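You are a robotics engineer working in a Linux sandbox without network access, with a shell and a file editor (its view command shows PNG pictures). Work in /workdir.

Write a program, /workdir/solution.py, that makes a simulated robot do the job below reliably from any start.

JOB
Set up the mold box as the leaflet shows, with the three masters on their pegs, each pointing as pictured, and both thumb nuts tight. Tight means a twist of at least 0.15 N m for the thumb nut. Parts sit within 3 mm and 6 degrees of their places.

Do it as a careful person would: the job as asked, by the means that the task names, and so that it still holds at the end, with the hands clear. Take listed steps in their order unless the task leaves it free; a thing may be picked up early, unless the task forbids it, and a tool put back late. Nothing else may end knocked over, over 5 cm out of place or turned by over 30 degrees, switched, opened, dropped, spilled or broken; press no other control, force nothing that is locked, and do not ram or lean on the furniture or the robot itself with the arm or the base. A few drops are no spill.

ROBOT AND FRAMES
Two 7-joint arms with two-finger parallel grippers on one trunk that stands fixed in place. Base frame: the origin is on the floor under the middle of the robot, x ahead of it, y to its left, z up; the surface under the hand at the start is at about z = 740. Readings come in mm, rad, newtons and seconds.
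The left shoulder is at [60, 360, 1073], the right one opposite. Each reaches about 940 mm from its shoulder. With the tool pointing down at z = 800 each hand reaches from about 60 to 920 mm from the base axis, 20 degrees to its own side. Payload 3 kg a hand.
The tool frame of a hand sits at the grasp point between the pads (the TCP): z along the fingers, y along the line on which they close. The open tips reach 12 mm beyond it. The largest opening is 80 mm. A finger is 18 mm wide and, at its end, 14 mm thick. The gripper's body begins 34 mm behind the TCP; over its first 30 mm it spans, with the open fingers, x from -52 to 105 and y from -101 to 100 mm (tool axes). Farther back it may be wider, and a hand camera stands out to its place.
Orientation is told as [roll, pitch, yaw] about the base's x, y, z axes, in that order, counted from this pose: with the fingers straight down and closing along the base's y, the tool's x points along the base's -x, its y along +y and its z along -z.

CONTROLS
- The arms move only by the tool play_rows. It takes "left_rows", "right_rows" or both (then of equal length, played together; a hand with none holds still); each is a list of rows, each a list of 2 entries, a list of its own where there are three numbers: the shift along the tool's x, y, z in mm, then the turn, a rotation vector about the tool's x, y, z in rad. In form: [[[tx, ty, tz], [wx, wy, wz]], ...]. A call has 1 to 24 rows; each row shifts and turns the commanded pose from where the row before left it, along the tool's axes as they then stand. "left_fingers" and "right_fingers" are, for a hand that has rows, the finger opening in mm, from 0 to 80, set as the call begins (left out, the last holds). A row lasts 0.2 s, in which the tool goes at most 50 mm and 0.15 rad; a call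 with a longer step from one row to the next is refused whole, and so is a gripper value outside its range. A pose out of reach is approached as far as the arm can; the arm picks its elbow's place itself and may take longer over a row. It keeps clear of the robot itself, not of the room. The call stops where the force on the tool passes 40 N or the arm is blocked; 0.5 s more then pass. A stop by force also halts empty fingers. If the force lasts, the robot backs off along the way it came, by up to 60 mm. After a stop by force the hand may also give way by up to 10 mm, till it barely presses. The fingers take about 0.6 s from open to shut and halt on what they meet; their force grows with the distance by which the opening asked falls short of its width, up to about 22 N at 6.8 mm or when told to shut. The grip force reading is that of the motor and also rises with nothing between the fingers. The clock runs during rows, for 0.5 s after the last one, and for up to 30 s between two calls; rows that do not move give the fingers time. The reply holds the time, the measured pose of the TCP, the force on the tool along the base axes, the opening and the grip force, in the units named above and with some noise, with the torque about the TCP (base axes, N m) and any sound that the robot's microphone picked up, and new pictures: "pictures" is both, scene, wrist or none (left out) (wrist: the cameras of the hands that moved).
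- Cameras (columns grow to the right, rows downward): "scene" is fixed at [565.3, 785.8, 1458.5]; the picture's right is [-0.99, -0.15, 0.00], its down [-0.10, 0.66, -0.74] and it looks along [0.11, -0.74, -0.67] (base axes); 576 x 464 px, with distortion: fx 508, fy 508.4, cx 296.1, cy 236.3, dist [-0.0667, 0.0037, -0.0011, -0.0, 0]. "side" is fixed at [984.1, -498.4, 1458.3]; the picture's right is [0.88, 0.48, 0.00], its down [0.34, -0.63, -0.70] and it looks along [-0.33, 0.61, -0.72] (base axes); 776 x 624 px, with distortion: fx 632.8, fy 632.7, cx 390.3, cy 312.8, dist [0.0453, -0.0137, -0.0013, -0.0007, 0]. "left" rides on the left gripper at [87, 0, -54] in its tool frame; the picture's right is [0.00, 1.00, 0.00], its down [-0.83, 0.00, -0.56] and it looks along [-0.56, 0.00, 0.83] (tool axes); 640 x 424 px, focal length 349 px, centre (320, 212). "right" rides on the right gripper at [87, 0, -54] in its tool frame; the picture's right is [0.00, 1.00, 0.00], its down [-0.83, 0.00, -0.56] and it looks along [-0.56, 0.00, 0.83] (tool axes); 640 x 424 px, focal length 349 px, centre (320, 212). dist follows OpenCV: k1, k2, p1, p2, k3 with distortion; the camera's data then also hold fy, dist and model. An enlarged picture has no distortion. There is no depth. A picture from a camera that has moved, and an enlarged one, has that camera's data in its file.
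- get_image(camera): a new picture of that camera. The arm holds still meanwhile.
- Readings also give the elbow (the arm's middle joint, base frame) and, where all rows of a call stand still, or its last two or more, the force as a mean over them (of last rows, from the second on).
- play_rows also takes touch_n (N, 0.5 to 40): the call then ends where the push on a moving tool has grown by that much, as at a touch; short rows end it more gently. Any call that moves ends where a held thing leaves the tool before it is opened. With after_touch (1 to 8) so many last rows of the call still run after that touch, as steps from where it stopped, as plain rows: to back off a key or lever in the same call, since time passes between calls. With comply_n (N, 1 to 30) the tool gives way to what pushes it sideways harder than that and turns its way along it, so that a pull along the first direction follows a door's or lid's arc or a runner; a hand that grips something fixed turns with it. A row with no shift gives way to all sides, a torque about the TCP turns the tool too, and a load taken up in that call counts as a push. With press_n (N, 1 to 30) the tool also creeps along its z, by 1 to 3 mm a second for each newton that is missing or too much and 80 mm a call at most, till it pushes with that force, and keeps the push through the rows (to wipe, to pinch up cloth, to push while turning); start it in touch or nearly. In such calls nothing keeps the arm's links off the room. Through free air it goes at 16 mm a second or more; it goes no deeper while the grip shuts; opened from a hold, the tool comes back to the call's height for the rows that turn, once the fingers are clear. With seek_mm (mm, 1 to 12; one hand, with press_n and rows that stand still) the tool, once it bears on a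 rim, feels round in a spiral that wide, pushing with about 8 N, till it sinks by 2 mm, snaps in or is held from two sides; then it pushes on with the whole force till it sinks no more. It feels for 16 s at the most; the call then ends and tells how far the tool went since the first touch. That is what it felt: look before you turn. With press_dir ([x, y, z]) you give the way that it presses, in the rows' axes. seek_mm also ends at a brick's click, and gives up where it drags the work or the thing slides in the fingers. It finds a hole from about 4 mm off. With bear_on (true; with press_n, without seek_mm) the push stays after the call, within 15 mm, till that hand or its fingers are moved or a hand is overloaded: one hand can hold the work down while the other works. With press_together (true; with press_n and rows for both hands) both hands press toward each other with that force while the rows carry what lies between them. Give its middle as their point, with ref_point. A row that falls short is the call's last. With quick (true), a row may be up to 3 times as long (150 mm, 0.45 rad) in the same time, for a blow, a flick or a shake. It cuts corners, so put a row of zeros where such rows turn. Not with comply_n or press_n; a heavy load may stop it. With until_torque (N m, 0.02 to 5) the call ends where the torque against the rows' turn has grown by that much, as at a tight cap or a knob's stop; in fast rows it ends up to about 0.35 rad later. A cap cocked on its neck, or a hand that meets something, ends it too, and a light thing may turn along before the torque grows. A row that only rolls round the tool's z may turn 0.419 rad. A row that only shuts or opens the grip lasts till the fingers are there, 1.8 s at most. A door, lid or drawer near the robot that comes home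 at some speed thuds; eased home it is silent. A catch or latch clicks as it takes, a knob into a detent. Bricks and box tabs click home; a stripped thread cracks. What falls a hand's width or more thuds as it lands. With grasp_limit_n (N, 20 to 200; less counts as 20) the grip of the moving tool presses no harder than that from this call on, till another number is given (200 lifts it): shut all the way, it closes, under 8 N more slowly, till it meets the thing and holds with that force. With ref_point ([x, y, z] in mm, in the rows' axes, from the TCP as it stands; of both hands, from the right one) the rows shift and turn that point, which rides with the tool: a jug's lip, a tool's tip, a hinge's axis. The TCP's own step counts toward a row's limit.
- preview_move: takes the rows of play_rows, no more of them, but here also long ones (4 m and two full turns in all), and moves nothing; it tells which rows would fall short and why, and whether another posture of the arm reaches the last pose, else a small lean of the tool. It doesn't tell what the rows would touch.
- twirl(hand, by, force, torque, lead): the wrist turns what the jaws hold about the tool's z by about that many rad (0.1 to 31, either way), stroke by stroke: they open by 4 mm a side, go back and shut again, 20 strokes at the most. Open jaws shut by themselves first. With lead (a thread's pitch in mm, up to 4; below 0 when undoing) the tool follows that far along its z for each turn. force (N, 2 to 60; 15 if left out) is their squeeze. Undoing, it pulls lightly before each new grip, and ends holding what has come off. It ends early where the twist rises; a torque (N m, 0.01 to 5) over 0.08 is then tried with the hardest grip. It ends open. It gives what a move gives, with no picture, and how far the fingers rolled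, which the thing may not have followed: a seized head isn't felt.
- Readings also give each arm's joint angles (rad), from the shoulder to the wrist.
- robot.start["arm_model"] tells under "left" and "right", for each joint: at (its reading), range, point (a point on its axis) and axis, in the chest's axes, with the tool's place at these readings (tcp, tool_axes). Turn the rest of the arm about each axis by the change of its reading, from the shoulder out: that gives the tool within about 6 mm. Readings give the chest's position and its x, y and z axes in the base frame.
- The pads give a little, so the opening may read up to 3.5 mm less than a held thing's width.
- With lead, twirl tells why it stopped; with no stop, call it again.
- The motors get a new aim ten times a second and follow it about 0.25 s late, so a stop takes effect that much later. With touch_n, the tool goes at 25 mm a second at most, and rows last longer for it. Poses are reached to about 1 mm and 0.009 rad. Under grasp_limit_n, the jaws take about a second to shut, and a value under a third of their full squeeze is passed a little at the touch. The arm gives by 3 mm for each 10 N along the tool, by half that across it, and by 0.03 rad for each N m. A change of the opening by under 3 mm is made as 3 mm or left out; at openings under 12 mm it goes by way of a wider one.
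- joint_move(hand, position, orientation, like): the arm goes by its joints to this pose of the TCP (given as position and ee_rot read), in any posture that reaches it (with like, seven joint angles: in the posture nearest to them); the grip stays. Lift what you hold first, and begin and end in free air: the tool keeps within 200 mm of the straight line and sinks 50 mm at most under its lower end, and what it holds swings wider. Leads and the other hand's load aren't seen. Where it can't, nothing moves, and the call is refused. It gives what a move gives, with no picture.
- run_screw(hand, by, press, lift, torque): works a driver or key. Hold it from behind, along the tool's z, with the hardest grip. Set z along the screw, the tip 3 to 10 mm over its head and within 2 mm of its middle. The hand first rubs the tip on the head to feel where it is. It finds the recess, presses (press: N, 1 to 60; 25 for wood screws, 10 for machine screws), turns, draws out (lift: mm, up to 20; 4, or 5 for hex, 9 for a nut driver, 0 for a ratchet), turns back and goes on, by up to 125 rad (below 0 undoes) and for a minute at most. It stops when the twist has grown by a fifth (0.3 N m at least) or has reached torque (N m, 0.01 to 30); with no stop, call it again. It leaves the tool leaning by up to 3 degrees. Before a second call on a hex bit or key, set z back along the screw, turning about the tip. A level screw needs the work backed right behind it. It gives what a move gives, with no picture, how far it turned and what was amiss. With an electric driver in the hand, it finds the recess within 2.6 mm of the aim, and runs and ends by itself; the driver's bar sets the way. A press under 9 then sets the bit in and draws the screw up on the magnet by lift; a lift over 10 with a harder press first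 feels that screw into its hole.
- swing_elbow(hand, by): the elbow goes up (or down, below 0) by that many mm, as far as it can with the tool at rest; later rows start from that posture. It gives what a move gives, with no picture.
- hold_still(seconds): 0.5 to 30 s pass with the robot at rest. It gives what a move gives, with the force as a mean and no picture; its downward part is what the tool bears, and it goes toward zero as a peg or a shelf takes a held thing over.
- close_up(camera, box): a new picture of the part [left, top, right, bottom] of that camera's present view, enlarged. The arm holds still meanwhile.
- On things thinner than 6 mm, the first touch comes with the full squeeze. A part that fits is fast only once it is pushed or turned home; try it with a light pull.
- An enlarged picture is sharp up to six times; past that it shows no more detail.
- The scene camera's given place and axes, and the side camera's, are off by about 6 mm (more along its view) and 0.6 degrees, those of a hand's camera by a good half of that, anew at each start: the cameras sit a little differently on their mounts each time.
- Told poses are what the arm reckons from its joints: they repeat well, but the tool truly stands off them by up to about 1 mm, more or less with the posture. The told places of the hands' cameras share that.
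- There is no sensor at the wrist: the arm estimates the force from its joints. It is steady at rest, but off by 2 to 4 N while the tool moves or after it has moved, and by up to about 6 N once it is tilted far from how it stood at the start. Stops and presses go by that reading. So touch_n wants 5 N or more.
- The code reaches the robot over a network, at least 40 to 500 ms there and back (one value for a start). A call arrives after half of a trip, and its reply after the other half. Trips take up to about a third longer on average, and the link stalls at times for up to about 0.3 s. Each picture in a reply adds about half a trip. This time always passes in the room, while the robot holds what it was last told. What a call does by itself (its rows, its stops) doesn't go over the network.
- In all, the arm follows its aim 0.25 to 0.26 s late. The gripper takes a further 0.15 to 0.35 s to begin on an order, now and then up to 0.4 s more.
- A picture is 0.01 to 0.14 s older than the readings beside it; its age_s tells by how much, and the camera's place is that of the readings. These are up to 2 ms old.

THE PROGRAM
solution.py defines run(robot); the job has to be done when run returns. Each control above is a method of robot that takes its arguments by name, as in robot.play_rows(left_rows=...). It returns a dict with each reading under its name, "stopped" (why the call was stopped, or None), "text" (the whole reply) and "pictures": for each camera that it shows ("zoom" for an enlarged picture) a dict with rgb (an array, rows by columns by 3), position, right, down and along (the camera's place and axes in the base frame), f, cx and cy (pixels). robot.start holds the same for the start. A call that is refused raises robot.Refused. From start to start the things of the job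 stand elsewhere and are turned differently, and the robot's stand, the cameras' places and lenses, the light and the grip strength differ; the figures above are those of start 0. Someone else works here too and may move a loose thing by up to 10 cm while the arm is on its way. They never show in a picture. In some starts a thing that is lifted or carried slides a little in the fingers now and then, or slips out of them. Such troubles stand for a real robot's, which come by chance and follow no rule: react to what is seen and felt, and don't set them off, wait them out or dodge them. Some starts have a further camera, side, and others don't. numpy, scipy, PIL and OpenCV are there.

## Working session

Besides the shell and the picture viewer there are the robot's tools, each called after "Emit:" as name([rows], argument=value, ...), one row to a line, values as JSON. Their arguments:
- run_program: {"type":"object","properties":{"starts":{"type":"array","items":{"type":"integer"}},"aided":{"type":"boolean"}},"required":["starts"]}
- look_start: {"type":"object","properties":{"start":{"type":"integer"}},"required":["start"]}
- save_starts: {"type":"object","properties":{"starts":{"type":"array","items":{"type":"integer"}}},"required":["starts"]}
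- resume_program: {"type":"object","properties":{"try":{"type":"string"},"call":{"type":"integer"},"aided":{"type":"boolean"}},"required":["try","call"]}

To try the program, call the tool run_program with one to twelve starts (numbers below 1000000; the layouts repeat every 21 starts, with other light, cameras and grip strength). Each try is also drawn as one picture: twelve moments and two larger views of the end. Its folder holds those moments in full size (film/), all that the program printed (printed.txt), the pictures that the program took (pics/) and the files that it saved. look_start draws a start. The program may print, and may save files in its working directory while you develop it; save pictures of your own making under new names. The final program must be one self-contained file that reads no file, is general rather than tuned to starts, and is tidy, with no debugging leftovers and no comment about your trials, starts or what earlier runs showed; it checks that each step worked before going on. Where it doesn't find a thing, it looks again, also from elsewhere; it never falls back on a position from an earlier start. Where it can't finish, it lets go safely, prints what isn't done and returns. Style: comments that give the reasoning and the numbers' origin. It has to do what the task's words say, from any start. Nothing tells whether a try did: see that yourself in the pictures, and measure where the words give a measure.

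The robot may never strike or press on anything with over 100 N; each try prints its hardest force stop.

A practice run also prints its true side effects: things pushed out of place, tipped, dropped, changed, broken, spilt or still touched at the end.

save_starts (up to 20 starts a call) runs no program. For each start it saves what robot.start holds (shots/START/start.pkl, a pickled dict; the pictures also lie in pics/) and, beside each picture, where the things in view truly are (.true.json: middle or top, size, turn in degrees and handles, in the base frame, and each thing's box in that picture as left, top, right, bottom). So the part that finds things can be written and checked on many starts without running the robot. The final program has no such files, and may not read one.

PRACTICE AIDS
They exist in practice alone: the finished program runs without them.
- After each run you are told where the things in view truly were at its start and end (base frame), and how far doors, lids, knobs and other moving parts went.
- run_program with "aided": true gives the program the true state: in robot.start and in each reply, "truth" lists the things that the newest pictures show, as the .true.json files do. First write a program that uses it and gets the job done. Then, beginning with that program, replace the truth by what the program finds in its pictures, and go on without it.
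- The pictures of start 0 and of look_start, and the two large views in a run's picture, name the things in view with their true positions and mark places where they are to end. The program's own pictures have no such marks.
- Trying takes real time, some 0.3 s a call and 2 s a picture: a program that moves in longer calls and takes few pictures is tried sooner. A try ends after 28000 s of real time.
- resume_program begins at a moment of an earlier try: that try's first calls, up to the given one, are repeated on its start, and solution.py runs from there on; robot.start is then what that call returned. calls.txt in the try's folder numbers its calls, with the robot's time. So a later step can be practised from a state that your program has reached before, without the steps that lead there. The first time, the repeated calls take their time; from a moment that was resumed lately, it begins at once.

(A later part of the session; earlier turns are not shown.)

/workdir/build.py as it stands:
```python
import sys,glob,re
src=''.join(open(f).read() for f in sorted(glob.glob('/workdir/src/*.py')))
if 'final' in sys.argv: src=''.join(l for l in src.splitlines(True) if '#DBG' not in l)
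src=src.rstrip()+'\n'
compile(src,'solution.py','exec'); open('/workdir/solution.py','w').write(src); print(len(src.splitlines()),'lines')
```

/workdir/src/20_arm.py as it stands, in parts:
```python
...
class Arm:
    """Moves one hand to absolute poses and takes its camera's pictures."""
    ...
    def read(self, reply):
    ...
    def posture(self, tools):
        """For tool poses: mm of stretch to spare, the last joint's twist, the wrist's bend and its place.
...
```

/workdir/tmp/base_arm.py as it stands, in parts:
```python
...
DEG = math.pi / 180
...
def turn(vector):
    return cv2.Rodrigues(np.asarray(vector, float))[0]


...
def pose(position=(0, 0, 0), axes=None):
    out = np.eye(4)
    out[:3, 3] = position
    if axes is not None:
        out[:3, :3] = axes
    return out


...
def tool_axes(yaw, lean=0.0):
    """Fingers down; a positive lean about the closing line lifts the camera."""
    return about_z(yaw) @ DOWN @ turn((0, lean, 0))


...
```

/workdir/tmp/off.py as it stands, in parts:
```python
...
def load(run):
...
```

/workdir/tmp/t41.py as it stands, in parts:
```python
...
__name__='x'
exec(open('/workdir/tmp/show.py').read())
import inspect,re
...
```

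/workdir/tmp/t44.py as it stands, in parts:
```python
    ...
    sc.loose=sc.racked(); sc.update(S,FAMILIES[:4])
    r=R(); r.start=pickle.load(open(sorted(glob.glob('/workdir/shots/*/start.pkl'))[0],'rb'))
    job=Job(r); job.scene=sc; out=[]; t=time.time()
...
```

Emit:
run_program(starts=[126,128,108,109,110,111,112,113,114,115,116,117])

```text
start 126: the program ran to its end; ended at 928 s after 564 calls; force stops 0; side effects: none; picture: runs/023_start126/film.png
truly, at the start (base frame, mm): mold base middle [761.0, 103.0, 779.0], turned -96.0 degrees; heart master middle [795.0, -42.0, 756.0], turned -73.0 degrees; star master middle [646.0, 175.0, 748.0], turned 4.0 degrees; drop master middle [587.0, 175.0, 748.0], turned 78.0 degrees; short wall middle [674.0, 340.0, 769.0], turned -90.0 degrees; long wall middle [728.0, 340.0, 769.0], turned -90.0 degrees; clamp bar middle [760.0, -148.0, 758.0], turned -51.0 degrees; short wall middle [782.0, 340.0, 769.0], turned -90.0 degrees; long wall middle [836.0, 340.0, 769.0], turned -90.0 degrees; clamp bar middle [643.0, -103.0, 751.0], turned -137.0 degrees; thumb nut middle [838.0, -208.0, 755.0], turned -38.0 degrees; thumb nut middle [879.0, 81.0, 747.0], turned 65.0 degrees
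truly, at the end (base frame, mm): mold base middle [761.0, 104.0, 779.0], turned -97.0 degrees; heart master middle [765.0, 138.0, 764.0], turned -97.0 degrees; star master middle [763.0, 104.0, 764.0], turned -96.0 degrees; drop master middle [760.0, 70.0, 764.0], turned -98.0 degrees; short wall middle [767.0, 159.0, 772.0], turned -6.0 degrees; long wall middle [797.0, 100.0, 772.0], turned -96.0 degrees; clamp bar middle [753.0, 29.0, 799.0], turned 174.0 degrees; short wall middle [755.0, 48.0, 772.0], turned -6.0 degrees; long wall middle [725.0, 108.0, 772.0], turned -96.0 degrees; clamp bar middle [770.0, 179.0, 799.0], turned -6.0 degrees; thumb nut middle [753.0, 29.0, 813.0], turned -90.0 degrees; thumb nut middle [770.0, 178.0, 813.0], turned -176.0 degrees
The mold box is set up and both thumb nuts are tight.

start 128: the program ran to its end; ended at 965 s after 547 calls; force stops 0; side effects: none; picture: runs/023_start128/film.png
truly, at the start (base frame, mm): mold base middle [742.0, 201.0, 779.0], turned 104.0 degrees; heart master middle [889.0, -55.0, 748.0], turned -6.0 degrees; star master middle [563.0, 251.0, 748.0], turned 146.0 degrees; drop master middle [590.0, 94.0, 748.0], turned 50.0 degrees; short wall middle [674.0, 440.0, 769.0], turned -90.0 degrees; long wall middle [728.0, 440.0, 769.0], turned -90.0 degrees; clamp bar middle [714.0, -144.0, 747.0], turned -14.0 degrees; short wall middle [782.0, 440.0, 769.0], turned -90.0 degrees; long wall middle [836.0, 440.0, 769.0], turned -90.0 degrees; clamp bar middle [900.0, 195.0, 747.0], turned 90.0 degrees; thumb nut middle [528.0, -14.0, 747.0], turned -54.0 degrees; thumb nut middle [724.0, -28.0, 755.0], turned -163.0 degrees
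truly, at the end (base frame, mm): mold base middle [743.0, 199.0, 779.0], turned 104.0 degrees; heart master middle [750.0, 166.0, 764.0], turned 104.0 degrees; star master middle [741.0, 199.0, 764.0], turned 104.0 degrees; drop master middle [731.0, 231.0, 764.0], turned 105.0 degrees; short wall middle [756.0, 145.0, 772.0], turned -166.0 degrees; long wall middle [777.0, 207.0, 772.0], turned -76.0 degrees; clamp bar middle [724.0, 271.0, 799.0], turned 14.0 degrees; short wall middle [729.0, 253.0, 772.0], turned 14.0 degrees; long wall middle [708.0, 190.0, 772.0], turned -76.0 degrees; clamp bar middle [761.0, 125.0, 799.0], turned -165.0 degrees; thumb nut middle [761.0, 126.0, 813.0], turned -153.0 degrees; thumb nut middle [724.0, 271.0, 813.0], turned -37.0 degrees
The mold box is set up and both thumb nuts are tight.

start 108: the program ran to its end; ended at 899 s after 486 calls; force stops 0; side effects: none; picture: runs/023_start108/film.png
truly, at the start (base frame, mm): mold base middle [643.0, 49.0, 779.0], turned 6.0 degrees; heart master middle [546.0, -238.0, 748.0], turned -67.0 degrees; star master middle [640.0, -300.0, 748.0], turned 20.0 degrees; drop master middle [700.0, -83.0, 754.0], turned -149.0 degrees; short wall middle [624.0, 290.0, 769.0], turned -90.0 degrees; long wall middle [678.0, 290.0, 769.0], turned -90.0 degrees; clamp bar middle [664.0, -147.0, 758.0], turned 169.0 degrees; short wall middle [732.0, 290.0, 769.0], turned -90.0 degrees; long wall middle [786.0, 290.0, 769.0], turned -90.0 degrees; clamp bar middle [815.0, -274.0, 750.0], turned -164.0 degrees; thumb nut middle [509.0, -178.0, 747.0], turned -28.0 degrees; thumb nut middle [856.0, -218.0, 747.0], turned 158.0 degrees
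truly, at the end (base frame, mm): mold base middle [644.0, 47.0, 779.0], turned 6.0 degrees; heart master middle [609.0, 44.0, 764.0], turned 6.0 degrees; star master middle [643.0, 48.0, 764.0], turned 6.0 degrees; drop master middle [677.0, 53.0, 764.0], turned 6.0 degrees; short wall middle [699.0, 53.0, 772.0], turned -84.0 degrees; long wall middle [648.0, 11.0, 772.0], turned 6.0 degrees; clamp bar middle [718.0, 55.0, 799.0], turned -84.0 degrees; short wall middle [588.0, 41.0, 772.0], turned -84.0 degrees; long wall middle [640.0, 83.0, 772.0], turned -174.0 degrees; clamp bar middle [570.0, 39.0, 799.0], turned -84.0 degrees; thumb nut middle [718.0, 55.0, 813.0], turned 3.0 degrees; thumb nut middle [569.0, 40.0, 813.0], turned 142.0 degrees
The mold box is set up and both thumb nuts are tight.

start 109: the program ran to its end; ended at 962 s after 541 calls; force stops 0; side effects: none; picture: runs/023_start109/film.png
truly, at the start (base frame, mm): mold base middle [772.0, 129.0, 779.0], turned -5.0 degrees; heart master middle [723.0, -62.0, 756.0], turned 0.0 degrees; star master middle [771.0, 18.0, 748.0], turned -114.0 degrees; drop master middle [747.0, -274.0, 748.0], turned 87.0 degrees; short wall middle [674.0, 340.0, 769.0], turned -90.0 degrees; long wall middle [728.0, 340.0, 769.0], turned -90.0 degrees; clamp bar middle [736.0, -141.0, 755.0], turned -122.0 degrees; short wall middle [782.0, 340.0, 769.0], turned -90.0 degrees; long wall middle [836.0, 340.0, 769.0], turned -90.0 degrees; clamp bar middle [596.0, -174.0, 747.0], turned 42.0 degrees; thumb nut middle [577.0, 19.0, 747.0], turned -67.0 degrees; thumb nut middle [646.0, -24.0, 747.0], turned -46.0 degrees
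truly, at the end (base frame, mm): mold base middle [728.0, 137.0, 779.0], turned -5.0 degrees; heart master middle [695.0, 141.0, 764.0], turned -5.0 degrees; star master middle [728.0, 139.0, 764.0], turned -3.0 degrees; drop master middle [762.0, 137.0, 764.0], turned -5.0 degrees; short wall middle [784.0, 133.0, 772.0], turned -95.0 degrees; long wall middle [732.0, 173.0, 772.0], turned -5.0 degrees; clamp bar middle [654.0, 144.0, 799.0], turned -96.0 degrees; short wall middle [673.0, 143.0, 772.0], turned -95.0 degrees; long wall middle [725.0, 102.0, 772.0], turned -5.0 degrees; clamp bar middle [803.0, 131.0, 799.0], turned 85.0 degrees; thumb nut middle [803.0, 131.0, 813.0], turned -30.0 degrees; thumb nut middle [654.0, 144.0, 813.0], turned 84.0 degrees
Trying again: the drop is not where it was
The mold box is set up and both thumb nuts are tight.

start 110: the program ran to its end; ended at 1087 s after 549 calls; force stops 1, the hardest at 55 N; side effects: none; picture: runs/023_start110/film.png
truly, at the start (base frame, mm): mold base middle [831.0, 151.0, 779.0], turned -76.0 degrees; heart master middle [652.0, 131.0, 748.0], turned -68.0 degrees; star master middle [588.0, 141.0, 748.0], turned 83.0 degrees; drop master middle [863.0, -156.0, 756.0], turned -64.0 degrees; short wall middle [724.0, 390.0, 769.0], turned -90.0 degrees; long wall middle [778.0, 390.0, 769.0], turned -90.0 degrees; clamp bar middle [802.0, -206.0, 751.0], turned -77.0 degrees; short wall middle [832.0, 390.0, 769.0], turned -90.0 degrees; long wall middle [886.0, 390.0, 769.0], turned -90.0 degrees; clamp bar middle [722.0, -228.0, 747.0], turned -65.0 degrees; thumb nut middle [685.0, 206.0, 747.0], turned -139.0 degrees; thumb nut middle [620.0, -52.0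, 747.0], turned 94.0 degrees
truly, at the end (base frame, mm): mold base middle [760.0, 148.0, 779.0], turned -111.0 degrees; heart master middle [773.0, 179.0, 764.0], turned -111.0 degrees; star master middle [762.0, 147.0, 764.0], turned -111.0 degrees; drop master middle [751.0, 115.0, 764.0], turned -111.0 degrees; short wall middle [780.0, 200.0, 772.0], turned -21.0 degrees; long wall middle [794.0, 135.0, 772.0], turned -111.0 degrees; clamp bar middle [734.0, 77.0, 799.0], turned -20.0 degrees; short wall middle [741.0, 95.0, 772.0], turned -21.0 degrees; long wall middle [727.0, 160.0, 772.0], turned -110.0 degrees; clamp bar middle [787.0, 218.0, 799.0], turned -20.0 degrees; thumb nut middle [787.0, 218.0, 813.0], turned 166.0 degrees; thumb nut middle [734.0, 77.0, 813.0], turned 105.0 degrees
Trying again: the left arm stopped: stopped in row 2 (left hand): the force on the tool passed its limit at 55 N (the readings are from after the stop); the commanded pose is now the measured one
The mold box is set up and both thumb nuts are tight.

start 111: the program ran to its end; ended at 955 s after 534 calls; force stops 0; side effects: none; picture: runs/023_start111/film.png
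truly, at the start (base frame, mm): mold base middle [638.0, 187.0, 779.0], turned 173.0 degrees; heart master middle [823.0, -184.0, 748.0], turned 32.0 degrees; star master middle [814.0, 172.0, 748.0], turned -38.0 degrees; drop master middle [627.0, -246.0, 748.0], turned -139.0 degrees; short wall middle [624.0, 390.0, 769.0], turned -90.0 degrees; long wall middle [678.0, 390.0, 769.0], turned -90.0 degrees; clamp bar middle [774.0, -35.0, 758.0], turned 144.0 degrees; short wall middle [732.0, 390.0, 769.0], turned -90.0 degrees; long wall middle [786.0, 390.0, 769.0], turned -90.0 degrees; clamp bar middle [546.0, 26.0, 747.0], turned 143.0 degrees; thumb nut middle [673.0, -89.0, 755.0], turned -65.0 degrees; thumb nut middle [591.0, -154.0, 748.0], turned -18.0 degrees
truly, at the end (base frame, mm): mold base middle [634.0, 185.0, 779.0], turned 171.0 degrees; heart master middle [667.0, 180.0, 764.0], turned 171.0 degrees; star master middle [634.0, 184.0, 764.0], turned 172.0 degrees; drop master middle [600.0, 188.0, 764.0], turned 170.0 degrees; short wall middle [689.0, 177.0, 772.0], turned -98.0 degrees; long wall middle [639.0, 221.0, 772.0], turned -9.0 degrees; clamp bar middle [560.0, 196.0, 799.0], turned 82.0 degrees; short wall middle [579.0, 193.0, 772.0], turned -99.0 degrees; long wall middle [629.0, 150.0, 772.0], turned -9.0 degrees; clamp bar middle [708.0, 174.0, 799.0], turned 82.0 degrees; thumb nut middle [708.0, 174.0, 813.0], turned -11.0 degrees; thumb nut middle [560.0, 197.0, 813.0], turned 84.0 degrees
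Trying again: the star is not where it was
The mold box is set up and both thumb nuts are tight.

start 112: the program ran to its end; ended at 885 s after 525 calls; force stops 0; side effects: none; picture: runs/023_start112/film.png
truly, at the start (base frame, mm): mold base middle [752.0, 104.0, 779.0], turned 83.0 degrees; heart master middle [715.0, -44.0, 756.0], turned -58.0 degrees; star master middle [527.0, 47.0, 748.0], turned 21.0 degrees; drop master middle [640.0, -132.0, 752.0], turned 147.0 degrees; short wall middle [674.0, 340.0, 769.0], turned -90.0 degrees; long wall middle [728.0, 340.0, 769.0], turned -90.0 degrees; clamp bar middle [593.0, -222.0, 747.0], turned 104.0 degrees; short wall middle [782.0, 340.0, 769.0], turned -90.0 degrees; long wall middle [836.0, 340.0, 769.0], turned -90.0 degrees; clamp bar middle [688.0, -274.0, 747.0], turned -118.0 degrees; thumb nut middle [636.0, -4.0, 747.0], turned -4.0 degrees; thumb nut middle [697.0, -137.0, 755.0], turned 41.0 degrees
truly, at the end (base frame, mm): mold base middle [750.0, 105.0, 779.0], turned 83.0 degrees; heart master middle [746.0, 72.0, 764.0], turned 84.0 degrees; star master middle [749.0, 105.0, 764.0], turned 84.0 degrees; drop master middle [751.0, 139.0, 764.0], turned 83.0 degrees; short wall middle [756.0, 161.0, 772.0], turned -6.0 degrees; long wall middle [786.0, 102.0, 772.0], turned -97.0 degrees; clamp bar middle [758.0, 179.0, 799.0], turned 173.0 degrees; short wall middle [744.0, 50.0, 772.0], turned -7.0 degrees; long wall middle [714.0, 110.0, 772.0], turned -96.0 degrees; clamp bar middle [741.0, 32.0, 799.0], turned 174.0 degrees; thumb nut middle [759.0, 180.0, 813.0], turned 102.0 degrees; thumb nut middle [742.0, 31.0, 813.0], turned -171.0 degrees
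The mold box is set up and both thumb nuts are tight.

start 113: the program ran to its end; ended at 1248 s after 658 calls; force stops 0; side effects: none; picture: runs/023_start113/film.png
truly, at the start (base frame, mm): mold base middle [633.0, 127.0, 779.0], turned -38.0 degrees; heart master middle [884.0, -133.0, 748.0], turned -169.0 degrees; star master middle [626.0, -82.0, 756.0], turned 123.0 degrees; drop master middle [474.0, 54.0, 748.0], turned 115.0 degrees; short wall middle [624.0, 390.0, 769.0], turned -90.0 degrees; long wall middle [678.0, 390.0, 769.0], turned -90.0 degrees; clamp bar middle [564.0, -199.0, 747.0], turned -121.0 degrees; short wall middle [732.0, 390.0, 769.0], turned -90.0 degrees; long wall middle [786.0, 390.0, 769.0], turned -90.0 degrees; clamp bar middle [670.0, -175.0, 751.0], turned -118.0 degrees; thumb nut middle [680.0, -86.0, 755.0], turned -87.0 degrees; thumb nut middle [833.0, 51.0, 747.0], turned -114.0 degrees; leaflet middle [979.0, 159.0, 873.0], turned -86.0 degrees
truly, at the end (base frame, mm): mold base middle [633.0, 126.0, 779.0], turned -37.0 degrees; heart master middle [606.0, 147.0, 764.0], turned -38.0 degrees; star master middle [635.0, 127.0, 764.0], turned -37.0 degrees; drop master middle [662.0, 107.0, 764.0], turned -38.0 degrees; short wall middle [678.0, 92.0, 772.0], turned -128.0 degrees; long wall middle [655.0, 154.0, 772.0], turned -38.0 degrees; clamp bar middle [693.0, 80.0, 799.0], turned -128.0 degrees; short wall middle [589.0, 160.0, 772.0], turned 53.0 degrees; long wall middle [611.0, 97.0, 772.0], turned -38.0 degrees; clamp bar middle [574.0, 172.0, 799.0], turned -127.0 degrees; thumb nut middle [693.0, 81.0, 813.0], turned 21.0 degrees; thumb nut middle [574.0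, 172.0, 813.0], turned 68.0 degrees
Trying again: the long wall is not in its seat
Trying again: the thumb nut slipped out of the fingers
Trying again: the thumb nut slipped out of the fingers
The mold box is set up and both thumb nuts are tight.

start 114: the program ran to its end; ended at 959 s after 529 calls; force stops 0; side effects: none; picture: runs/023_start114/film.png
truly, at the start (base frame, mm): mold base middle [735.0, 210.0, 779.0], turned 101.0 degrees; heart master middle [799.0, 52.0, 756.0], turned 22.0 degrees; star master middle [565.0, 208.0, 748.0], turned -23.0 degrees; drop master middle [561.0, 126.0, 748.0], turned -153.0 degrees; short wall middle [674.0, 440.0, 769.0], turned -90.0 degrees; long wall middle [728.0, 440.0, 769.0], turned -90.0 degrees; clamp bar middle [730.0, -181.0, 747.0], turned 0.0 degrees; short wall middle [782.0, 440.0, 769.0], turned -90.0 degrees; long wall middle [836.0, 440.0, 769.0], turned -90.0 degrees; clamp bar middle [870.0, -111.0, 751.0], turned 134.0 degrees; thumb nut middle [716.0, 17.0, 755.0], turned -101.0 degrees; thumb nut middle [743.0, -138.0, 747.0], turned 28.0 degrees
truly, at the end (base frame, mm): mold base middle [733.0, 211.0, 779.0], turned 101.0 degrees; heart master middle [739.0, 177.0, 764.0], turned 100.0 degrees; star master middle [732.0, 210.0, 764.0], turned 101.0 degrees; drop master middle [724.0, 244.0, 764.0], turned 102.0 degrees; short wall middle [744.0, 156.0, 772.0], turned -169.0 degrees; long wall middle [768.0, 218.0, 772.0], turned -79.0 degrees; clamp bar middle [747.0, 138.0, 799.0], turned 11.0 degrees; short wall middle [722.0, 266.0, 772.0], turned 11.0 degrees; long wall middle [698.0, 205.0, 772.0], turned -79.0 degrees; clamp bar middle [719.0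, 284.0, 799.0], turned 11.0 degrees; thumb nut middle [747.0, 137.0, 813.0], turned -107.0 degrees; thumb nut middle [719.0, 285.0, 813.0], turned 124.0 degrees
The mold box is set up and both thumb nuts are tight.

start 115: the program ran to its end; ended at 1027 s after 534 calls; force stops 0; side effects: none; picture: runs/023_start115/film.png
truly, at the start (base frame, mm): mold base middle [562.0, 49.0, 779.0], turned -63.0 degrees; heart master middle [836.0, -1.0, 748.0], turned -43.0 degrees; star master middle [726.0, -317.0, 748.0], turned 69.0 degrees; drop master middle [717.0, -251.0, 756.0], turned 84.0 degrees; short wall middle [624.0, 290.0, 769.0], turned -90.0 degrees; long wall middle [678.0, 290.0, 769.0], turned -90.0 degrees; clamp bar middle [570.0, -230.0, 747.0], turned -104.0 degrees; short wall middle [732.0, 290.0, 769.0], turned -90.0 degrees; long wall middle [786.0, 290.0, 769.0], turned -90.0 degrees; clamp bar middle [751.0, -127.0, 756.0], turned 81.0 degrees; thumb nut middle [686.0, -188.0, 755.0], turned -159.0 degrees; thumb nut middle [801.0, 98.0, 747.0], turned 133.0 degrees
truly, at the end (base frame, mm): mold base middle [561.0, 50.0, 779.0], turned -63.0 degrees; heart master middle [546.0, 80.0, 764.0], turned -63.0 degrees; star master middle [563.0, 51.0, 764.0], turned -63.0 degrees; drop master middle [579.0, 21.0, 764.0], turned -62.0 degrees; short wall middle [587.0, 0.0, 772.0], turned -153.0 degrees; long wall middle [593.0, 66.0, 772.0], turned -63.0 degrees; clamp bar middle [527.0, 118.0, 799.0], turned 27.0 degrees; short wall middle [536.0, 100.0, 772.0], turned 27.0 degrees; long wall middle [529.0, 34.0, 772.0], turned -63.0 degrees; clamp bar middle [595.0, -17.0, 799.0], turned 27.0 degrees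; thumb nut middle [595.0, -17.0, 813.0], turned -139.0 degrees; thumb nut middle [527.0, 117.0, 813.0], turned -145.0 degrees
The mold box is set up and both thumb nuts are tight.

start 116: the program ran to its end; ended at 898 s after 516 calls; force stops 0; side effects: none; picture: runs/023_start116/film.png
truly, at the start (base frame, mm): mold base middle [601.0, 190.0, 779.0], turned 60.0 degrees; heart master middle [851.0, -146.0, 748.0], turned -78.0 degrees; star master middle [730.0, -38.0, 756.0], turned -163.0 degrees; drop master middle [544.0, -8.0, 748.0], turned -41.0 degrees; short wall middle [624.0, 440.0, 769.0], turned -90.0 degrees; long wall middle [678.0, 440.0, 769.0], turned -90.0 degrees; clamp bar middle [831.0, 187.0, 747.0], turned 90.0 degrees; short wall middle [732.0, 440.0, 769.0], turned -90.0 degrees; long wall middle [786.0, 440.0, 769.0], turned -90.0 degrees; clamp bar middle [753.0, -146.0, 751.0], turned 54.0 degrees; thumb nut middle [812.0, 89.0, 747.0], turned 70.0 degrees; thumb nut middle [644.0, -52.0, 755.0], turned 176.0 degrees
truly, at the end (base frame, mm): mold base middle [600.0, 192.0, 779.0], turned 58.0 degrees; heart master middle [582.0, 163.0, 764.0], turned 58.0 degrees; star master middle [599.0, 193.0, 764.0], turned 59.0 degrees; drop master middle [616.0, 222.0, 764.0], turned 58.0 degrees; short wall middle [630.0, 240.0, 772.0], turned -32.0 degrees; long wall middle [631.0, 173.0, 772.0], turned -122.0 degrees; clamp bar middle [640.0, 256.0, 799.0], turned 148.0 degrees; short wall middle [571.0, 145.0, 772.0], turned -32.0 degrees; long wall middle [570.0, 211.0, 772.0], turned -122.0 degrees; clamp bar middle [561.0, 128.0, 799.0], turned 149.0 degrees; thumb nut middle [561.0, 128.0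, 813.0], turned -69.0 degrees; thumb nut middle [640.0, 256.0, 813.0], turned -123.0 degrees
The mold box is set up and both thumb nuts are tight.

start 117: the program ran to its end; ended at 981 s after 578 calls; force stops 0; side effects: none; picture: runs/023_start117/film.png
truly, at the start (base frame, mm): mold base middle [741.0, 210.0, 779.0], turned -85.0 degrees; heart master middle [776.0, -130.0, 752.0], turned 67.0 degrees; star master middle [555.0, 107.0, 748.0], turned -56.0 degrees; drop master middle [582.0, 170.0, 748.0], turned 53.0 degrees; short wall middle [624.0, 440.0, 769.0], turned -90.0 degrees; long wall middle [678.0, 440.0, 769.0], turned -90.0 degrees; clamp bar middle [547.0, -131.0, 747.0], turned 154.0 degrees; short wall middle [732.0, 440.0, 769.0], turned -90.0 degrees; long wall middle [786.0, 440.0, 769.0], turned -90.0 degrees; clamp bar middle [531.0, 27.0, 747.0], turned 133.0 degrees; thumb nut middle [812.0, 64.0, 750.0], turned -159.0 degrees; thumb nut middle [870.0, -106.0, 747.0], turned 34.0 degrees
truly, at the end (base frame, mm): mold base middle [740.0, 208.0, 779.0], turned -84.0 degrees; heart master middle [737.0, 242.0, 764.0], turned -84.0 degrees; star master middle [742.0, 208.0, 764.0], turned -84.0 degrees; drop master middle [747.0, 174.0, 764.0], turned -84.0 degrees; short wall middle [747.0, 152.0, 772.0], turned -174.0 degrees; long wall middle [705.0, 204.0, 772.0], turned -84.0 degrees; clamp bar middle [732.0, 282.0, 799.0], turned -173.0 degrees; short wall middle [734.0, 263.0, 772.0], turned 6.0 degrees; long wall middle [776.0, 211.0, 772.0], turned -84.0 degrees; clamp bar middle [748.0, 134.0, 799.0], turned 6.0 degrees; thumb nut middle [748.0, 133.0, 813.0], turned -30.0 degrees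; thumb nut middle [732.0, 282.0, 813.0], turned 34.0 degrees
Trying again: the heart is not where it was
Trying again: the long wall slipped out of the fingers
The mold box is set up and both thumb nuts are tight.
```

```bash
cd /workdir; cp solution.py tmp/solution_023.py; cat tmp/sum.py | head -40; python tmp/sum.py 023 | cut -c1-220; for d in runs/023_*; do echo $d $(grep -c TIGHT $d/log.txt); done
```

```text
"""sum.py RUNPREFIX [pattern]: the noteworthy lines of each log"""
import sys,glob,re
pat=sys.argv[2] if len(sys.argv)>2 else 'SHORT|TROUBLE|CRASH|GAVE|SCORE|hand over|put back| rough|Error'
for d in sorted(glob.glob(f'/workdir/runs/{sys.argv[1]}*'),key=lambda d:int(d.split('start')[-1])):
    try: L=open(d+'/log.txt').read().splitlines()
    except OSError: print(d,'no log'); continue
    s=int(d.split('start')[-1]); c=lambda w:sum(w in l for l in L)
    print(f"== {s} (L{s%21}) {L[-1].split(']')[0][1:]}s aside {c(' aside ')} seek {c(' sought ')} strokes {c(' stroke ')} tight {c(' TIGHT ')} wider {c('base wider')} unwind {c(' unwind ')} {'DONE' if c('] DONE') else 'NOT DONE'}")
    step=''
    for l in L:
        if ' STEP ' in l: step=l.split('STEP ')[1].split(' (')[0]
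        if re.search(pat,l) and 'SCORE ok 11' not in l: print('   ',step[:6],l[:190])
== 108 (L3) 895s aside 0 seek 1 strokes 18 tight 2 wider 0 unwind 1 DONE
== 109 (L4) 959s aside 0 seek 3 strokes 18 tight 2 wider 0 unwind 1 DONE
    drop [222] TROUBLE the drop is not where it was 
== 110 (L5) 1085s aside 3 seek 0 strokes 18 tight 2 wider 0 unwind 2 DONE
    long w [513] TROUBLE the left arm stopped: stopped in row 2 (left hand): the force on the tool passed its limit at 55 N (the readings are from after the stop); the commanded pose is now the measure
== 111 (L6) 951s aside 1 seek 2 strokes 19 tight 2 wider 0 unwind 3 DONE
    star [110] TROUBLE the star is not where it was 
== 112 (L7) 880s aside 0 seek 2 strokes 19 tight 2 wider 0 unwind 2 DONE
== 113 (L8) 1244s aside 3 seek 1 strokes 20 tight 2 wider 0 unwind 1 DONE
    long w [398] TROUBLE the long wall is not in its seat 
    thumb  [848] TROUBLE the thumb nut slipped out of the fingers 
    thumb  [882]  put back thumb nut
    thumb  [986] TROUBLE the thumb nut slipped out of the fingers 
== 114 (L9) 955s aside 3 seek 1 strokes 18 tight 2 wider 0 unwind 1 DONE
== 115 (L10) 1023s aside 2 seek 1 strokes 19 tight 2 wider 0 unwind 1 DONE
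== 116 (L11) 894s aside 1 seek 2 strokes 19 tight 2 wider 0 unwind 0 DONE
== 117 (L12) 976s aside 4 seek 2 strokes 18 tight 2 wider 0 unwind 2 DONE
    heart [252] TROUBLE the heart is not where it was 
    long w [422] TROUBLE the long wall slipped out of the fingers 
== 126 (L0) 924s aside 2 seek 2 strokes 19 tight 2 wider 0 unwind 0 DONE
     [62]  rough
     [62]  rough
== 128 (L2) 962s aside 3 seek 1 strokes 18 tight 2 wider 0 unwind 1 DONE
     [67]  rough
     [67]  rough
runs/023_start108 2
runs/023_start109 2
runs/023_start110 2
runs/023_start111 2
runs/023_start112 2
runs/023_start113 2
runs/023_start114 2
runs/023_start115 2
runs/023_start116 2
runs/023_start117 2
runs/023_start126 2
runs/023_start128 2
```

```bash
cd /workdir && ls runs/023_start110; cat tmp/sl.sh; W=230 bash tmp/sl.sh 023_start110 470 560 all
```

```text
calls.txt
film
film.png
log.txt
notes.pkl
pics
printed.txt
solution.py
views.pkl
#!/bin/bash
# sl.sh RUN T0 T1 [all]
if [ -n "$4" ]; then P='NOMATCHXX'; else P="   <|  base [0-9]|stroke| free "; fi
awk -v a=$2 -v b=$3 '{t=substr($1,2)+0} t>=a && t<=b' runs/$1/log.txt | grep -vE "$P" | cut -c1-${W:-170}
[470]    at left [ 0.134  0.979  0.216  1.107 -0.208  1.082 -1.553]
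[470]   load 64 0.99 0.29/72 (0.3 0.1 -0.2 | 0.1 -0.4 0.1) w 4.4 
[470]   base 64 0.99/319 (0.1 -0.0 -0.1 | 0.0 -0.0 -0.0) 
[471]   load 65 0.99 0.29/72 (0.0 0.1 -0.0 | 0.2 0.0 0.0) w 4.4 
[471]   base 65 0.99/307 (-0.1 0.1 -0.0 | -0.0 -0.0 0.0) 
[474]   hover (-0.4 -0.1 0.0 | 0.3 0.0 -0.3)
[479]   down 8 -3.2 [ 0.7  0.7 -0.3]
[484]   led None (-0.5 -0.6 -0.0 | 0.2 0.0 -0.3) [-0.4  0.8 -0.1]
[485]   down 8 -0.3 [-2.  -1.7  5.3]
[486]   in (-0.1 -0.2 0.1 | 0.1 0.1 0.0) [-0.5  0.   1.5]
[491]   base 66 0.99/308 (-0.0 -0.1 0.0 | -0.0 0.0 -0.0) 
[495]    at left [ 0.274  0.822  0.016  1.316 -0.01   1.002 -0.323]
[495]   base 67 0.99/412 (0.5 0.2 -0.4 | -0.0 0.0 0.0) 
[495]   confirm long wall 66 1.00 0.94/261 (0.5 -0.2 -0.0 | -0.3 -0.0 0.1) 
[495] STEP long wall (-0.0 -36.0 -8.0 | 0.0 0.0 180.0)
[495]  grasp long wall left cost 3.5 grip (20.0 0.0 46.0 | 0.0 0.0 180.0) open 25
[499]    at left [-0.14   0.932  0.056  1.194  0.133  0.878 -0.857]
[502]    at left [-0.133  1.084  0.124  0.972 -0.126  0.92  -1.587]
[502]   locate long wall [68, 69] 0.96 0.84/212 (885.7 390.2 745.2 | 0.0 -0.0 90.1) 
[508]   at grasp (-0.2 -0.1 0.8 | 0.1 0.2 -0.0)
[510]   load 70 1.00 0.29/67 (-0.6 1.3 0.1 | 1.9 0.1 -0.0) w 4.4 
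[513]    < left stops so far: 1, the hardest at 55 N | stopped in row 2 (left hand): the force on the tool passed its limit at 55 N (the readings are from after the stop); the commanded pose is now the measured one
[513] TROUBLE the left arm stopped: stopped in row 2 (left hand): the force on the tool passed its limit at 55 N (the readings are from after the stop); the commanded pose is now the measured one 
[518]    at left [ 0.047  0.695  0.251  1.63  -0.211  0.81  -1.539]
[518]   load 71 0.99 0.00/96 (6.4 -1.0 -2.2 | -1.4 -7.9 0.2) w 4.4 
[518]   base 71 0.98/253 (-0.3 -0.3 0.4 | 0.0 -0.1 0.0) 
[520]   load 72 1.00 0.29/108 (0.8 -0.1 0.4 | -0.1 -1.2 0.0) w 4.4 
[520]   base 72 0.98/189 (-0.1 0.2 -0.0 | -0.0 0.1 -0.1) 
[523]   hover (-0.2 -0.6 1.0 | 0.0 -0.3 0.0)
[527]   down 8 -0.5 [ 0.2 -1.2  1. ]
[532]   led None (-0.2 -1.3 -2.6 | -0.5 -0.6 -0.1) [-1.  -0.3 -0.4]
[534]   down 8 1.0 [-2.2 -0.1  2.5]
[535]   in (-0.0 -0.4 3.4 | 0.0 -0.0 0.1) [-0.3  0.2  0.3]
[540]   base 73 0.98/476 (-0.1 -0.1 -0.0 | 0.0 -0.0 0.0) 
[544]    at left [ 0.241  0.585  0.038  1.728 -0.019  0.827 -0.335]
[544]   base 74 0.98/692 (0.5 0.6 -0.3 | -0.1 0.0 -0.1) 
[544]   confirm long wall 73 0.99 0.94/260 (-0.2 0.5 -0.3 | 0.6 -0.0 0.0) 
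[544] STEP clamp bar (-75.0 0.0 40.0 | -0.0 -0.0 -90.0)
[544]  grasp clamp bar right cost 8.0 grip (0.0 0.0 11.2 | 0.0 0.0 -0.0) open 40
```

```bash
cd /workdir && W=200 bash tmp/sl.sh 023_start113 360 440; echo ......; W=200 bash tmp/sl.sh 023_start113 810 1090
```

```text
[362]   at grasp (0.0 -0.2 1.3 | 0.1 -0.1 -0.0)
[364]   load 52 1.00 0.29/34 (-0.5 -0.6 -0.0 | -0.3 -0.1 0.2) w 4.4 
[371]    at left [ 0.396  0.469 -0.08   1.997  0.079  0.675 -0.398]
[371]   load 53 0.96 0.29/78 (0.2 -0.0 -0.3 | -0.2 -0.2 0.3) w 4.4 
[373]   load 54 1.00 0.29/78 (0.1 0.6 0.0 | 0.4 -0.1 -0.3) w 4.4 
[376]   hover (-0.7 -0.2 0.2 | 0.1 -0.0 -0.2)
[380]   down 8 -3.2 [0.2 0.3 1.6]
[385]   led None (-0.3 0.1 -1.5 | 0.3 -0.2 0.0) [-1.8  0.9  4.2]
[387]   down 8 2.2 [-0.9  1.1  2.2]
[388]   down 14 1.5 [-6.9  3.9 10.8]
[389]   in (0.4 0.3 2.0 | -0.0 0.2 -0.0) [-1.9  1.5  1.4]
[398]    at left [ 0.138  0.501  0.166  1.887 -0.117  0.771 -1.593]
[398]   confirm long wall 55 0.99 0.86/219 (-0.8 0.3 3.6 | -0.0 2.5 -0.2) 
[398] TROUBLE the long wall is not in its seat 
[398]  grasp long wall left cost 0.0 grip (20.0 0.0 46.0 | 0.0 0.0 180.0) open 25
[402]    at left [ 0.195  0.466  0.103  1.925 -0.068  0.763 -1.223]
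[405]    at left [ 0.382  0.466 -0.063  2.018  0.066  0.621 -0.384]
[405]   locate long wall [57, 58] 0.99 0.80/217 (656.3 154.6 751.6 | -3.2 0.9 142.3) 
[411]   at grasp (-0.1 0.1 1.0 | 0.0 0.3 0.1)
[413]   load 59 0.98 0.29/48 (1.1 -0.1 -0.2 | -0.1 -0.8 0.3) w 4.4 
[418]    at left [ 0.379  0.476 -0.059  1.986  0.049  0.675 -0.372]
[418]   load 60 0.96 0.29/75 (-0.4 -0.4 0.6 | -0.2 0.4 0.2) w 4.4 
[420]   load 61 0.97 0.29/76 (0.0 0.2 -0.1 | 0.2 0.0 -0.1) w 4.4 
[423]   hover (-0.1 0.3 -0.0 | 0.1 0.1 0.1)
[428]   down 8 -3.6 [1.1 0.1 0.8]
[432]   led None (-1.0 0.0 -0.4 | 0.1 0.5 -0.0) [-0.5  0.   0.3]
[434]   down 8 -0.2 [1.2 1.4 4. ]
[435]   in (-0.4 -0.1 -0.2 | -0.1 -0.2 0.0) [1.4 1.4 0.8]
......
[820]    at left [ 0.586  0.653  0.003  1.943 -0.086  0.621  1.23 ]
[826]  grasp thumb nut left cost 0.0 grip (0.0 0.0 15.5 | 0.0 0.0 15.0) open 45
[831]    at left [ 0.393  0.407  0.201  2.129 -0.134  0.62   0.4  ]
[834]    at left [ 0.555  0.531  0.026  2.028 -0.009  0.585  1.197]
[834]   locate thumb nut [96, 97] 0.91 0.82/128 (559.6 29.7 739.8 | 0.0 -0.0 20.6) 
[841]   at grasp (0.4 0.5 0.6 | 0.1 0.0 0.2)
[843]   load 98 1.00 0.84/42 (-0.1 -0.1 0.6 | 0.1 -0.0 2.1) w 22.6 
[848] TROUBLE the thumb nut slipped out of the fingers 
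[852]    at left [ 0.131  0.091  0.297  2.227 -0.035  0.824 -1.014]
[856]    at left [ 0.218 -0.028  0.351  2.37   0.007  0.798 -0.003]
[859]    at left [ 0.314  0.098  0.401  2.22  -0.051  0.834  1.082]
[859]   patch thumb nut [586. -44. 752.] 0.95 0.88 ('(587.2 -36.4 750.8 | 79.9 -41.1 30.4)', np.float32(0.87930834))
[859]  grasp thumb nut left cost 14.4 grip (7.6 7.6 11.8 | -88.5 -36.7 -109.3) open 45
[866]    at left [ 0.246  0.59   0.429  1.864 -0.339  0.763  0.063]
[869]    at left [ 0.305  0.773  0.459  1.644 -0.611  0.948 -0.646]
[869]   locate thumb nut [102, 103] 0.96 0.82/141 (586.7 -35.7 752.1 | 80.8 -43.8 34.2) 
[876]   at grasp (0.1 -0.3 -0.1 | -0.4 0.1 0.0)
[878]   load 104 0.99 0.89/44 (-0.1 0.4 -0.3 | 1.2 0.4 -0.6) w 22.4 
[882]  aside thumb nut cost inf (560.0 30.0 740.0 | 0.0 0.0 0.0)
[882]  put back thumb nut
[888]    at left [ 0.239  0.602  0.382  2.03  -0.396  0.578  0.265]
[898]    at left [-0.173  0.129  0.668  2.204 -0.103  0.846 -0.972]
[900]    elbow left [-0.173  0.129  0.668  2.204 -0.105  0.846 -0.97 ]
[902]    at left [-0.068 -0.031  0.698  2.372  0.026  0.789 -0.017]
[904]    elbow left [-0.068 -0.03   0.698  2.372  0.026  0.789 -0.019]
[907]    at left [ 0.061  0.124  0.721  2.218 -0.112  0.834  1.126]
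[907]   patch thumb nut [527.  25. 752.] 0.75 0.32 ('(526.6 27.5 756.5 | 28.1 159.2 -18.8)', np.float32(0.44328892))
[907]  grasp thumb nut left cost 10.4 grip (-1.6 -1.6 -1.3 | 64.6 -155.9 6.8) open 45
[914]    elbow left [ 0.059  0.124  0.721  2.218 -0.112  0.834  1.124]
[919]    at left [-0.267  0.581  0.855  2.103 -0.653  0.747 -1.028]
[921]    elbow left [ 0.215  0.414  0.36   2.135 -0.236  0.634 -1.3  ]
[924]    at left [ 0.508  0.449  0.093  2.248 -0.234  0.262 -0.311]
[924]   locate thumb nut [108, 109] 0.87 0.88/116 (530.5 20.2 743.6 | -27.4 46.7 148.5) 
[924]  grasp thumb nut left cost 5.0 grip (0.0 0.0 20.5 | 0.0 0.0 -75.0) open 45
[934]    at left [0.096 0.501 0.483 2.211 1.127 0.354 0.958]
[934]   locate thumb nut [108, 109, 110] 0.68 0.69/186 (529.7 19.3 744.8 | -25.2 56.7 147.8) 
[945]   at grasp (-0.2 -0.2 -0.1 | -0.1 0.0 -0.1)
[947]   load 111 0.77 0.72/43 (0.5 -0.1 0.8 | 1.3 -2.2 -2.2) w 22.8 
[950]  aside thumb nut cost 0.9 (540.0 10.0 740.0 | 0.0 0.0 60.0)
[957]    at left [ 1.052  0.66  -0.361  2.19   0.154  0.082  0.691]
[963]  grasp thumb nut left cost 0.0 grip (0.0 0.0 15.5 | -0.0 -0.0 -90.0) open 45
[970]    at left [ 0.531  0.405  0.065  2.121 -0.03   0.62  -0.808]
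[973]    at left [ 0.74   0.525 -0.11   2.044  0.112  0.581  0.031]
[973]   locate thumb nut [112, 113] 0.92 0.81/128 (540.9 10.7 739.8 | -0.0 -0.0 59.8) 
[981]   at grasp (0.0 0.3 -0.8 | -0.1 -0.1 0.2)
[983]   load 114 1.00 0.89/44 (-0.1 0.6 0.7 | -0.6 0.3 -0.7) w 23.6 
[986] TROUBLE the thumb nut slipped out of the fingers 
[988]    at left [ 0.469  0.091  0.014  2.22  -0.003  0.833 -1.044]
[991]    at left [ 0.548 -0.026  0.079  2.372  0.003  0.796 -0.003]
[994]    at left [ 0.627  0.091  0.147  2.224 -0.023  0.827  1.059]
[994]   patch thumb nut [539.  11. 752.] 0.98 0.78 ('(540.3 10.0 739.7 | -0.0 0.0 -62.0)', np.float32(0.88085294))
[994]  grasp thumb nut left cost 0.0 grip (0.0 0.0 15.5 | -0.0 -0.0 -90.0) open 45
[1004]    at left [ 0.342  0.435  0.246  2.093 -0.175  0.635 -1.045]
[1007]    at left [ 0.232  0.567  0.391  2.035 -0.365  0.607 -1.784]
[1007]   locate thumb nut [118, 119] 0.92 0.84/128 (540.3 9.6 740.2 | -0.0 -0.0 -62.9) 
[1015]   at grasp (0.1 -0.4 -0.1 | 0.0 -0.1 -0.0)
[1017]   load 120 0.97 0.88/44 (-0.1 -0.2 0.4 | 0.1 -0.2 1.5) w 23.5 
[1028]    at left [ 0.663  0.365 -0.304  2.222  0.187  0.578  1.101]
[1028]   load 121 1.00 0.82/45 (0.0 0.0 0.1 | -0.1 -0.0 0.1) w 23.5 
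[1030]   load 122 0.99 0.80/42 (-0.0 0.1 -0.1 | 0.1 0.1 -0.2) w 22.8 
[1031]   hover (0.1 -0.3 -0.4 | 0.2 0.1 0.1)
[1033]   down 8 -0.1 [-0.2  0.1 -0.5]
[1034]   in (0.3 0.2 6.6 | 0.1 0.2 -0.1) [-0.4  0.2  0.2]
[1046]    at left [-0.005  0.314  0.351  2.227 -0.187  0.625 -1.604]
```

```bash
cd /workdir && head -3 runs/023_start110/calls.txt | cut -c1-300; awk '{print}' runs/023_start110/calls.txt | grep -nE " (50[0-9]|51[0-4])\.[0-9]+ ?s" | cut -c1-420 | head -20; python tmp/show.py 023_start110 f68 f69 f70 f71
```

```text
1 1.9 s play_rows
2 4.1 s play_rows
3 4.3 s get_image
246:246 502.1 s play_rows
247:247 502.4 s get_image
248:248 505.0 s play_rows
249:249 506.4 s play_rows
250:250 508.0 s play_rows
251:251 509.9 s play_rows
252:252 510.2 s get_image
253:253 511.6 s play_rows
254:254 512.8 s play_rows
```

View /workdir/tmp/m1.png

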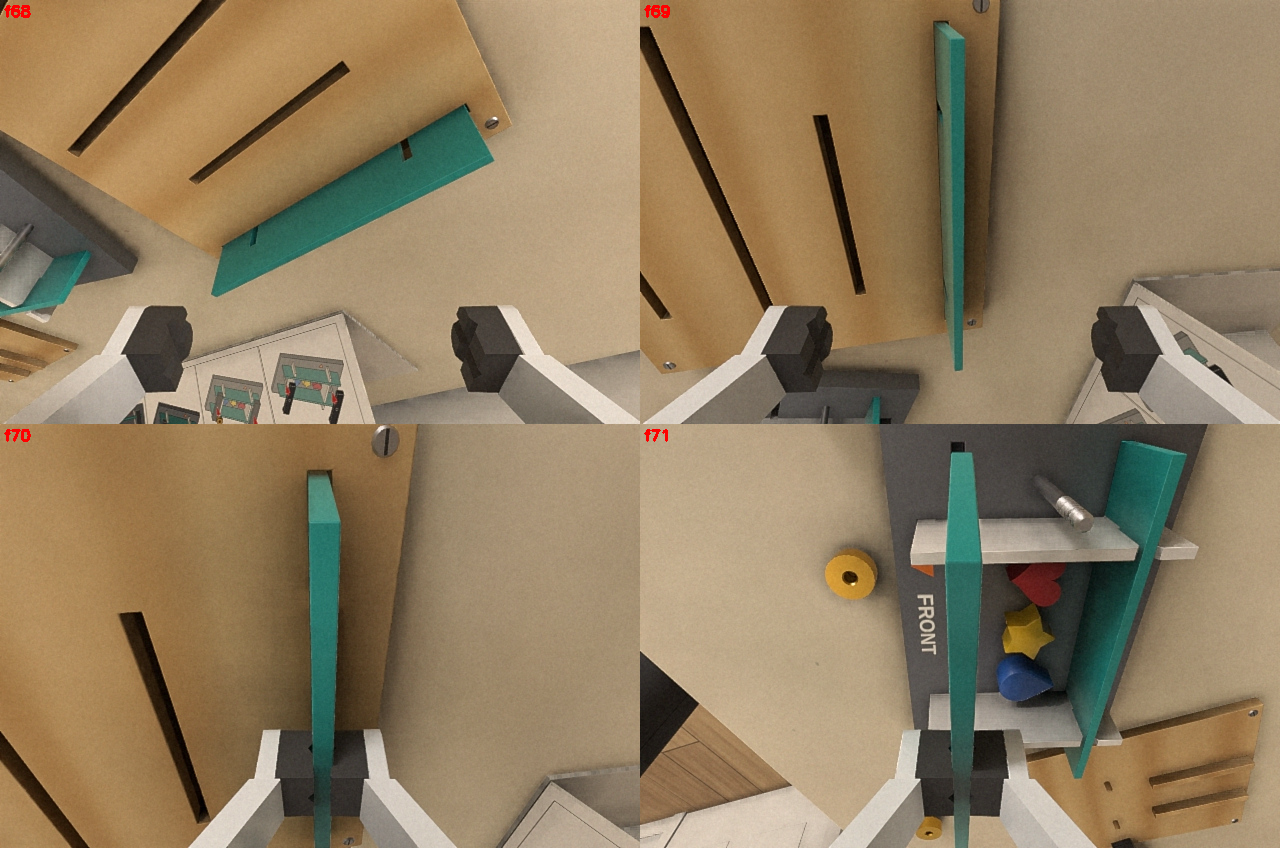

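```bash
cd /workdir && cat > solution.py <<'EOF'
import numpy as np
def run(robot):
    def show(t, r): print(t, r['clock'], r['left_position'], r['left_ee_rot'], r['left_force'], r['left_wrist_torque'], r['left_gripper_width'], r['stopped'])
    show('start', robot.start)
    for k in range(10):
        r = robot.play_rows(left_rows=[[[0, 0, -3], [0, 0, 0]]], pictures='wrist' if k in (0, 2, 5, 9) else 'none')
        show(k, r)
EOF
```

```text
(no output)
```

Emit:
resume_program(try="023_start110", call=253)

```text
start 110: the program ran to its end; ended at 523 s after 10 calls; force stops 1, the hardest at 42 N; side effects: mould long is still touched; picture: runs/024_start110/film.png
truly, at the start (base frame, mm): mold base middle [831.0, 151.0, 779.0], turned -76.0 degrees; heart master middle [652.0, 131.0, 748.0], turned -68.0 degrees; star master middle [588.0, 141.0, 748.0], turned 83.0 degrees; drop master middle [863.0, -156.0, 756.0], turned -64.0 degrees; short wall middle [724.0, 390.0, 769.0], turned -90.0 degrees; long wall middle [778.0, 390.0, 769.0], turned -90.0 degrees; clamp bar middle [802.0, -206.0, 751.0], turned -77.0 degrees; short wall middle [832.0, 390.0, 769.0], turned -90.0 degrees; long wall middle [886.0, 390.0, 769.0], turned -90.0 degrees; clamp bar middle [722.0, -228.0, 747.0], turned -65.0 degrees; thumb nut middle [685.0, 206.0, 747.0], turned -139.0 degrees; thumb nut middle [620.0, -52.0, 747.0], turned 94.0 degrees
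truly, at the end (base frame, mm): mold base middle [762.0, 148.0, 779.0], turned -110.0 degrees; heart master middle [774.0, 180.0, 764.0], turned -110.0 degrees; star master middle [764.0, 147.0, 764.0], turned -110.0 degrees; drop master middle [753.0, 115.0, 764.0], turned -110.0 degrees; short wall middle [781.0, 201.0, 772.0], turned -20.0 degrees; long wall middle [796.0, 136.0, 772.0], turned -110.0 degrees; clamp bar middle [802.0, -206.0, 751.0], turned -77.0 degrees; short wall middle [743.0, 95.0, 772.0], turned -20.0 degrees; long wall middle [879.0, 392.0, 790.0], turned -89.0 degrees; clamp bar middle [722.0, -228.0, 747.0], turned -65.0 degrees; thumb nut middle [685.0, 206.0, 747.0], turned -139.0 degrees; thumb nut middle [620.0, -52.0, 747.0], turned 94.0 degrees; leaflet middle [1109.0, 83.0, 873.0], turned -95.0 degrees
start 511.6 [880.1, 410.1, 790.8] [0.167, 0.002, -1.571] [22.5, 0.0, -12.6] [0.27, 0.02, 0.12] 4.4 None
0 512.6 [880.0, 410.1, 790.9] [0.167, 0.002, -1.571] [24.4, 0.0, -15.2] [0.25, 0.01, 0.11] 4.4 None
1 513.7 [879.8, 410.1, 791.1] [0.166, 0.002, -1.571] [27.8, 0.1, -19.6] [0.3, -0.05, 0.12] 4.4 None
2 515.0 [879.7, 409.5, 791.7] [0.166, 0.007, -1.569] [5.1, 1.8, -1.0] [0.2, -0.02, 0.17] 4.4 stopped in row 1 (left hand): the force on the tool passed its limit at 42 N (the readings are from after the stop); the commanded pose is now the measured one
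3 516.1 [879.0, 409.2, 792.9] [0.166, 0.014, -1.569] [9.1, -0.4, -6.4] [0.52, -0.11, 0.12] 4.4 None
4 517.2 [878.6, 408.3, 795.3] [0.166, 0.014, -1.569] [6.5, -2.6, -6.3] [0.67, -0.19, 0.15] 4.4 None
5 518.1 [878.2, 407.3, 798.4] [0.165, 0.012, -1.569] [6.5, -3.7, -6.9] [0.6, -0.18, 0.0] 4.4 None
6 519.2 [877.4, 406.6, 800.4] [0.165, 0.012, -1.569] [6.3, -4.3, -7.8] [0.59, -0.07, -0.12] 4.4 None
7 520.4 [876.0, 409.5, 807.0] [0.164, 0.0, -1.569] [-0.6, -0.6, 0.5] [0.17, 0.03, -0.01] 4.4 None
8 521.4 [875.7, 409.3, 810.3] [0.164, 0.002, -1.571] [0.6, 0.5, 0.1] [0.15, 0.13, -0.14] 4.4 None
9 522.5 [875.3, 410.1, 813.4] [0.166, 0.002, -1.569] [0.9, -0.4, -1.2] [0.17, 0.18, -0.17] 4.4 None
```

```bash
cd /workdir && export OMP_NUM_THREADS=1 OPENBLAS_NUM_THREADS=1 && python build.py && cat > tmp/t45.py <<'EOF'
__name__='x'
exec(open('/workdir/tmp/show.py').read())
import json
class R:
    class Refused(Exception): pass
seen={}
for f in sorted(glob.glob('/workdir/shots/*/start.pkl'),key=lambda f:int(f.split('/')[-2])):
    s=int(f.split('/')[-2])
    r=R(); r.start=pickle.load(open(f,'rb')); arm=Arm(r,'left')
    T=[t for g in glob.glob(f.replace('start.pkl','pics/*.true.json')) for t in json.load(open(g))]
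    T=[t for t in T if 'long' in t['name']]
    c=max((t['centre'] for t in T),key=lambda c:c[0])
    out=[]
    for roll in (0,5,7,10):
        for piv in (46,9):
            p=np.array([c[0],c[1],791.]); ax=turn((0,-roll*DEG,0))@tool_axes(-90*DEG)
            pv=p-(0,0,piv); tool=pose(pv+turn((0,-roll*DEG,0))@(p-pv),ax)
            out.append('%d/%d: %.0f'%(roll,piv,arm.posture(tool)[0]))
    print(s,s%21,c[:2],arm.shoulder.round(),'  '.join(out))
EOF
python tmp/t45.py | awk '$3!=""' | sort -k3 | tail -12; grep -h "grasp long wall\|grasp short wall" runs/02[13]_*/log.txt | awk '{print $3,$4,$7}' | sort | uniq -c
```

```text
2533 lines
     32 long wall 0.0
      2 long wall 0.2
      4 long wall 0.3
      3 long wall 0.6
      1 long wall 3.5
     39 short wall 0.0
      1 short wall 0.2
      1 short wall 0.3Traceback (most recent call last):
  File "/workdir/tmp/t45.py", line 11, in <module>
    T=[t for t in T if 'long' in t['name']]
                                 ~^^^^^^^^
TypeError: string indices must be integers, not 'str'
```

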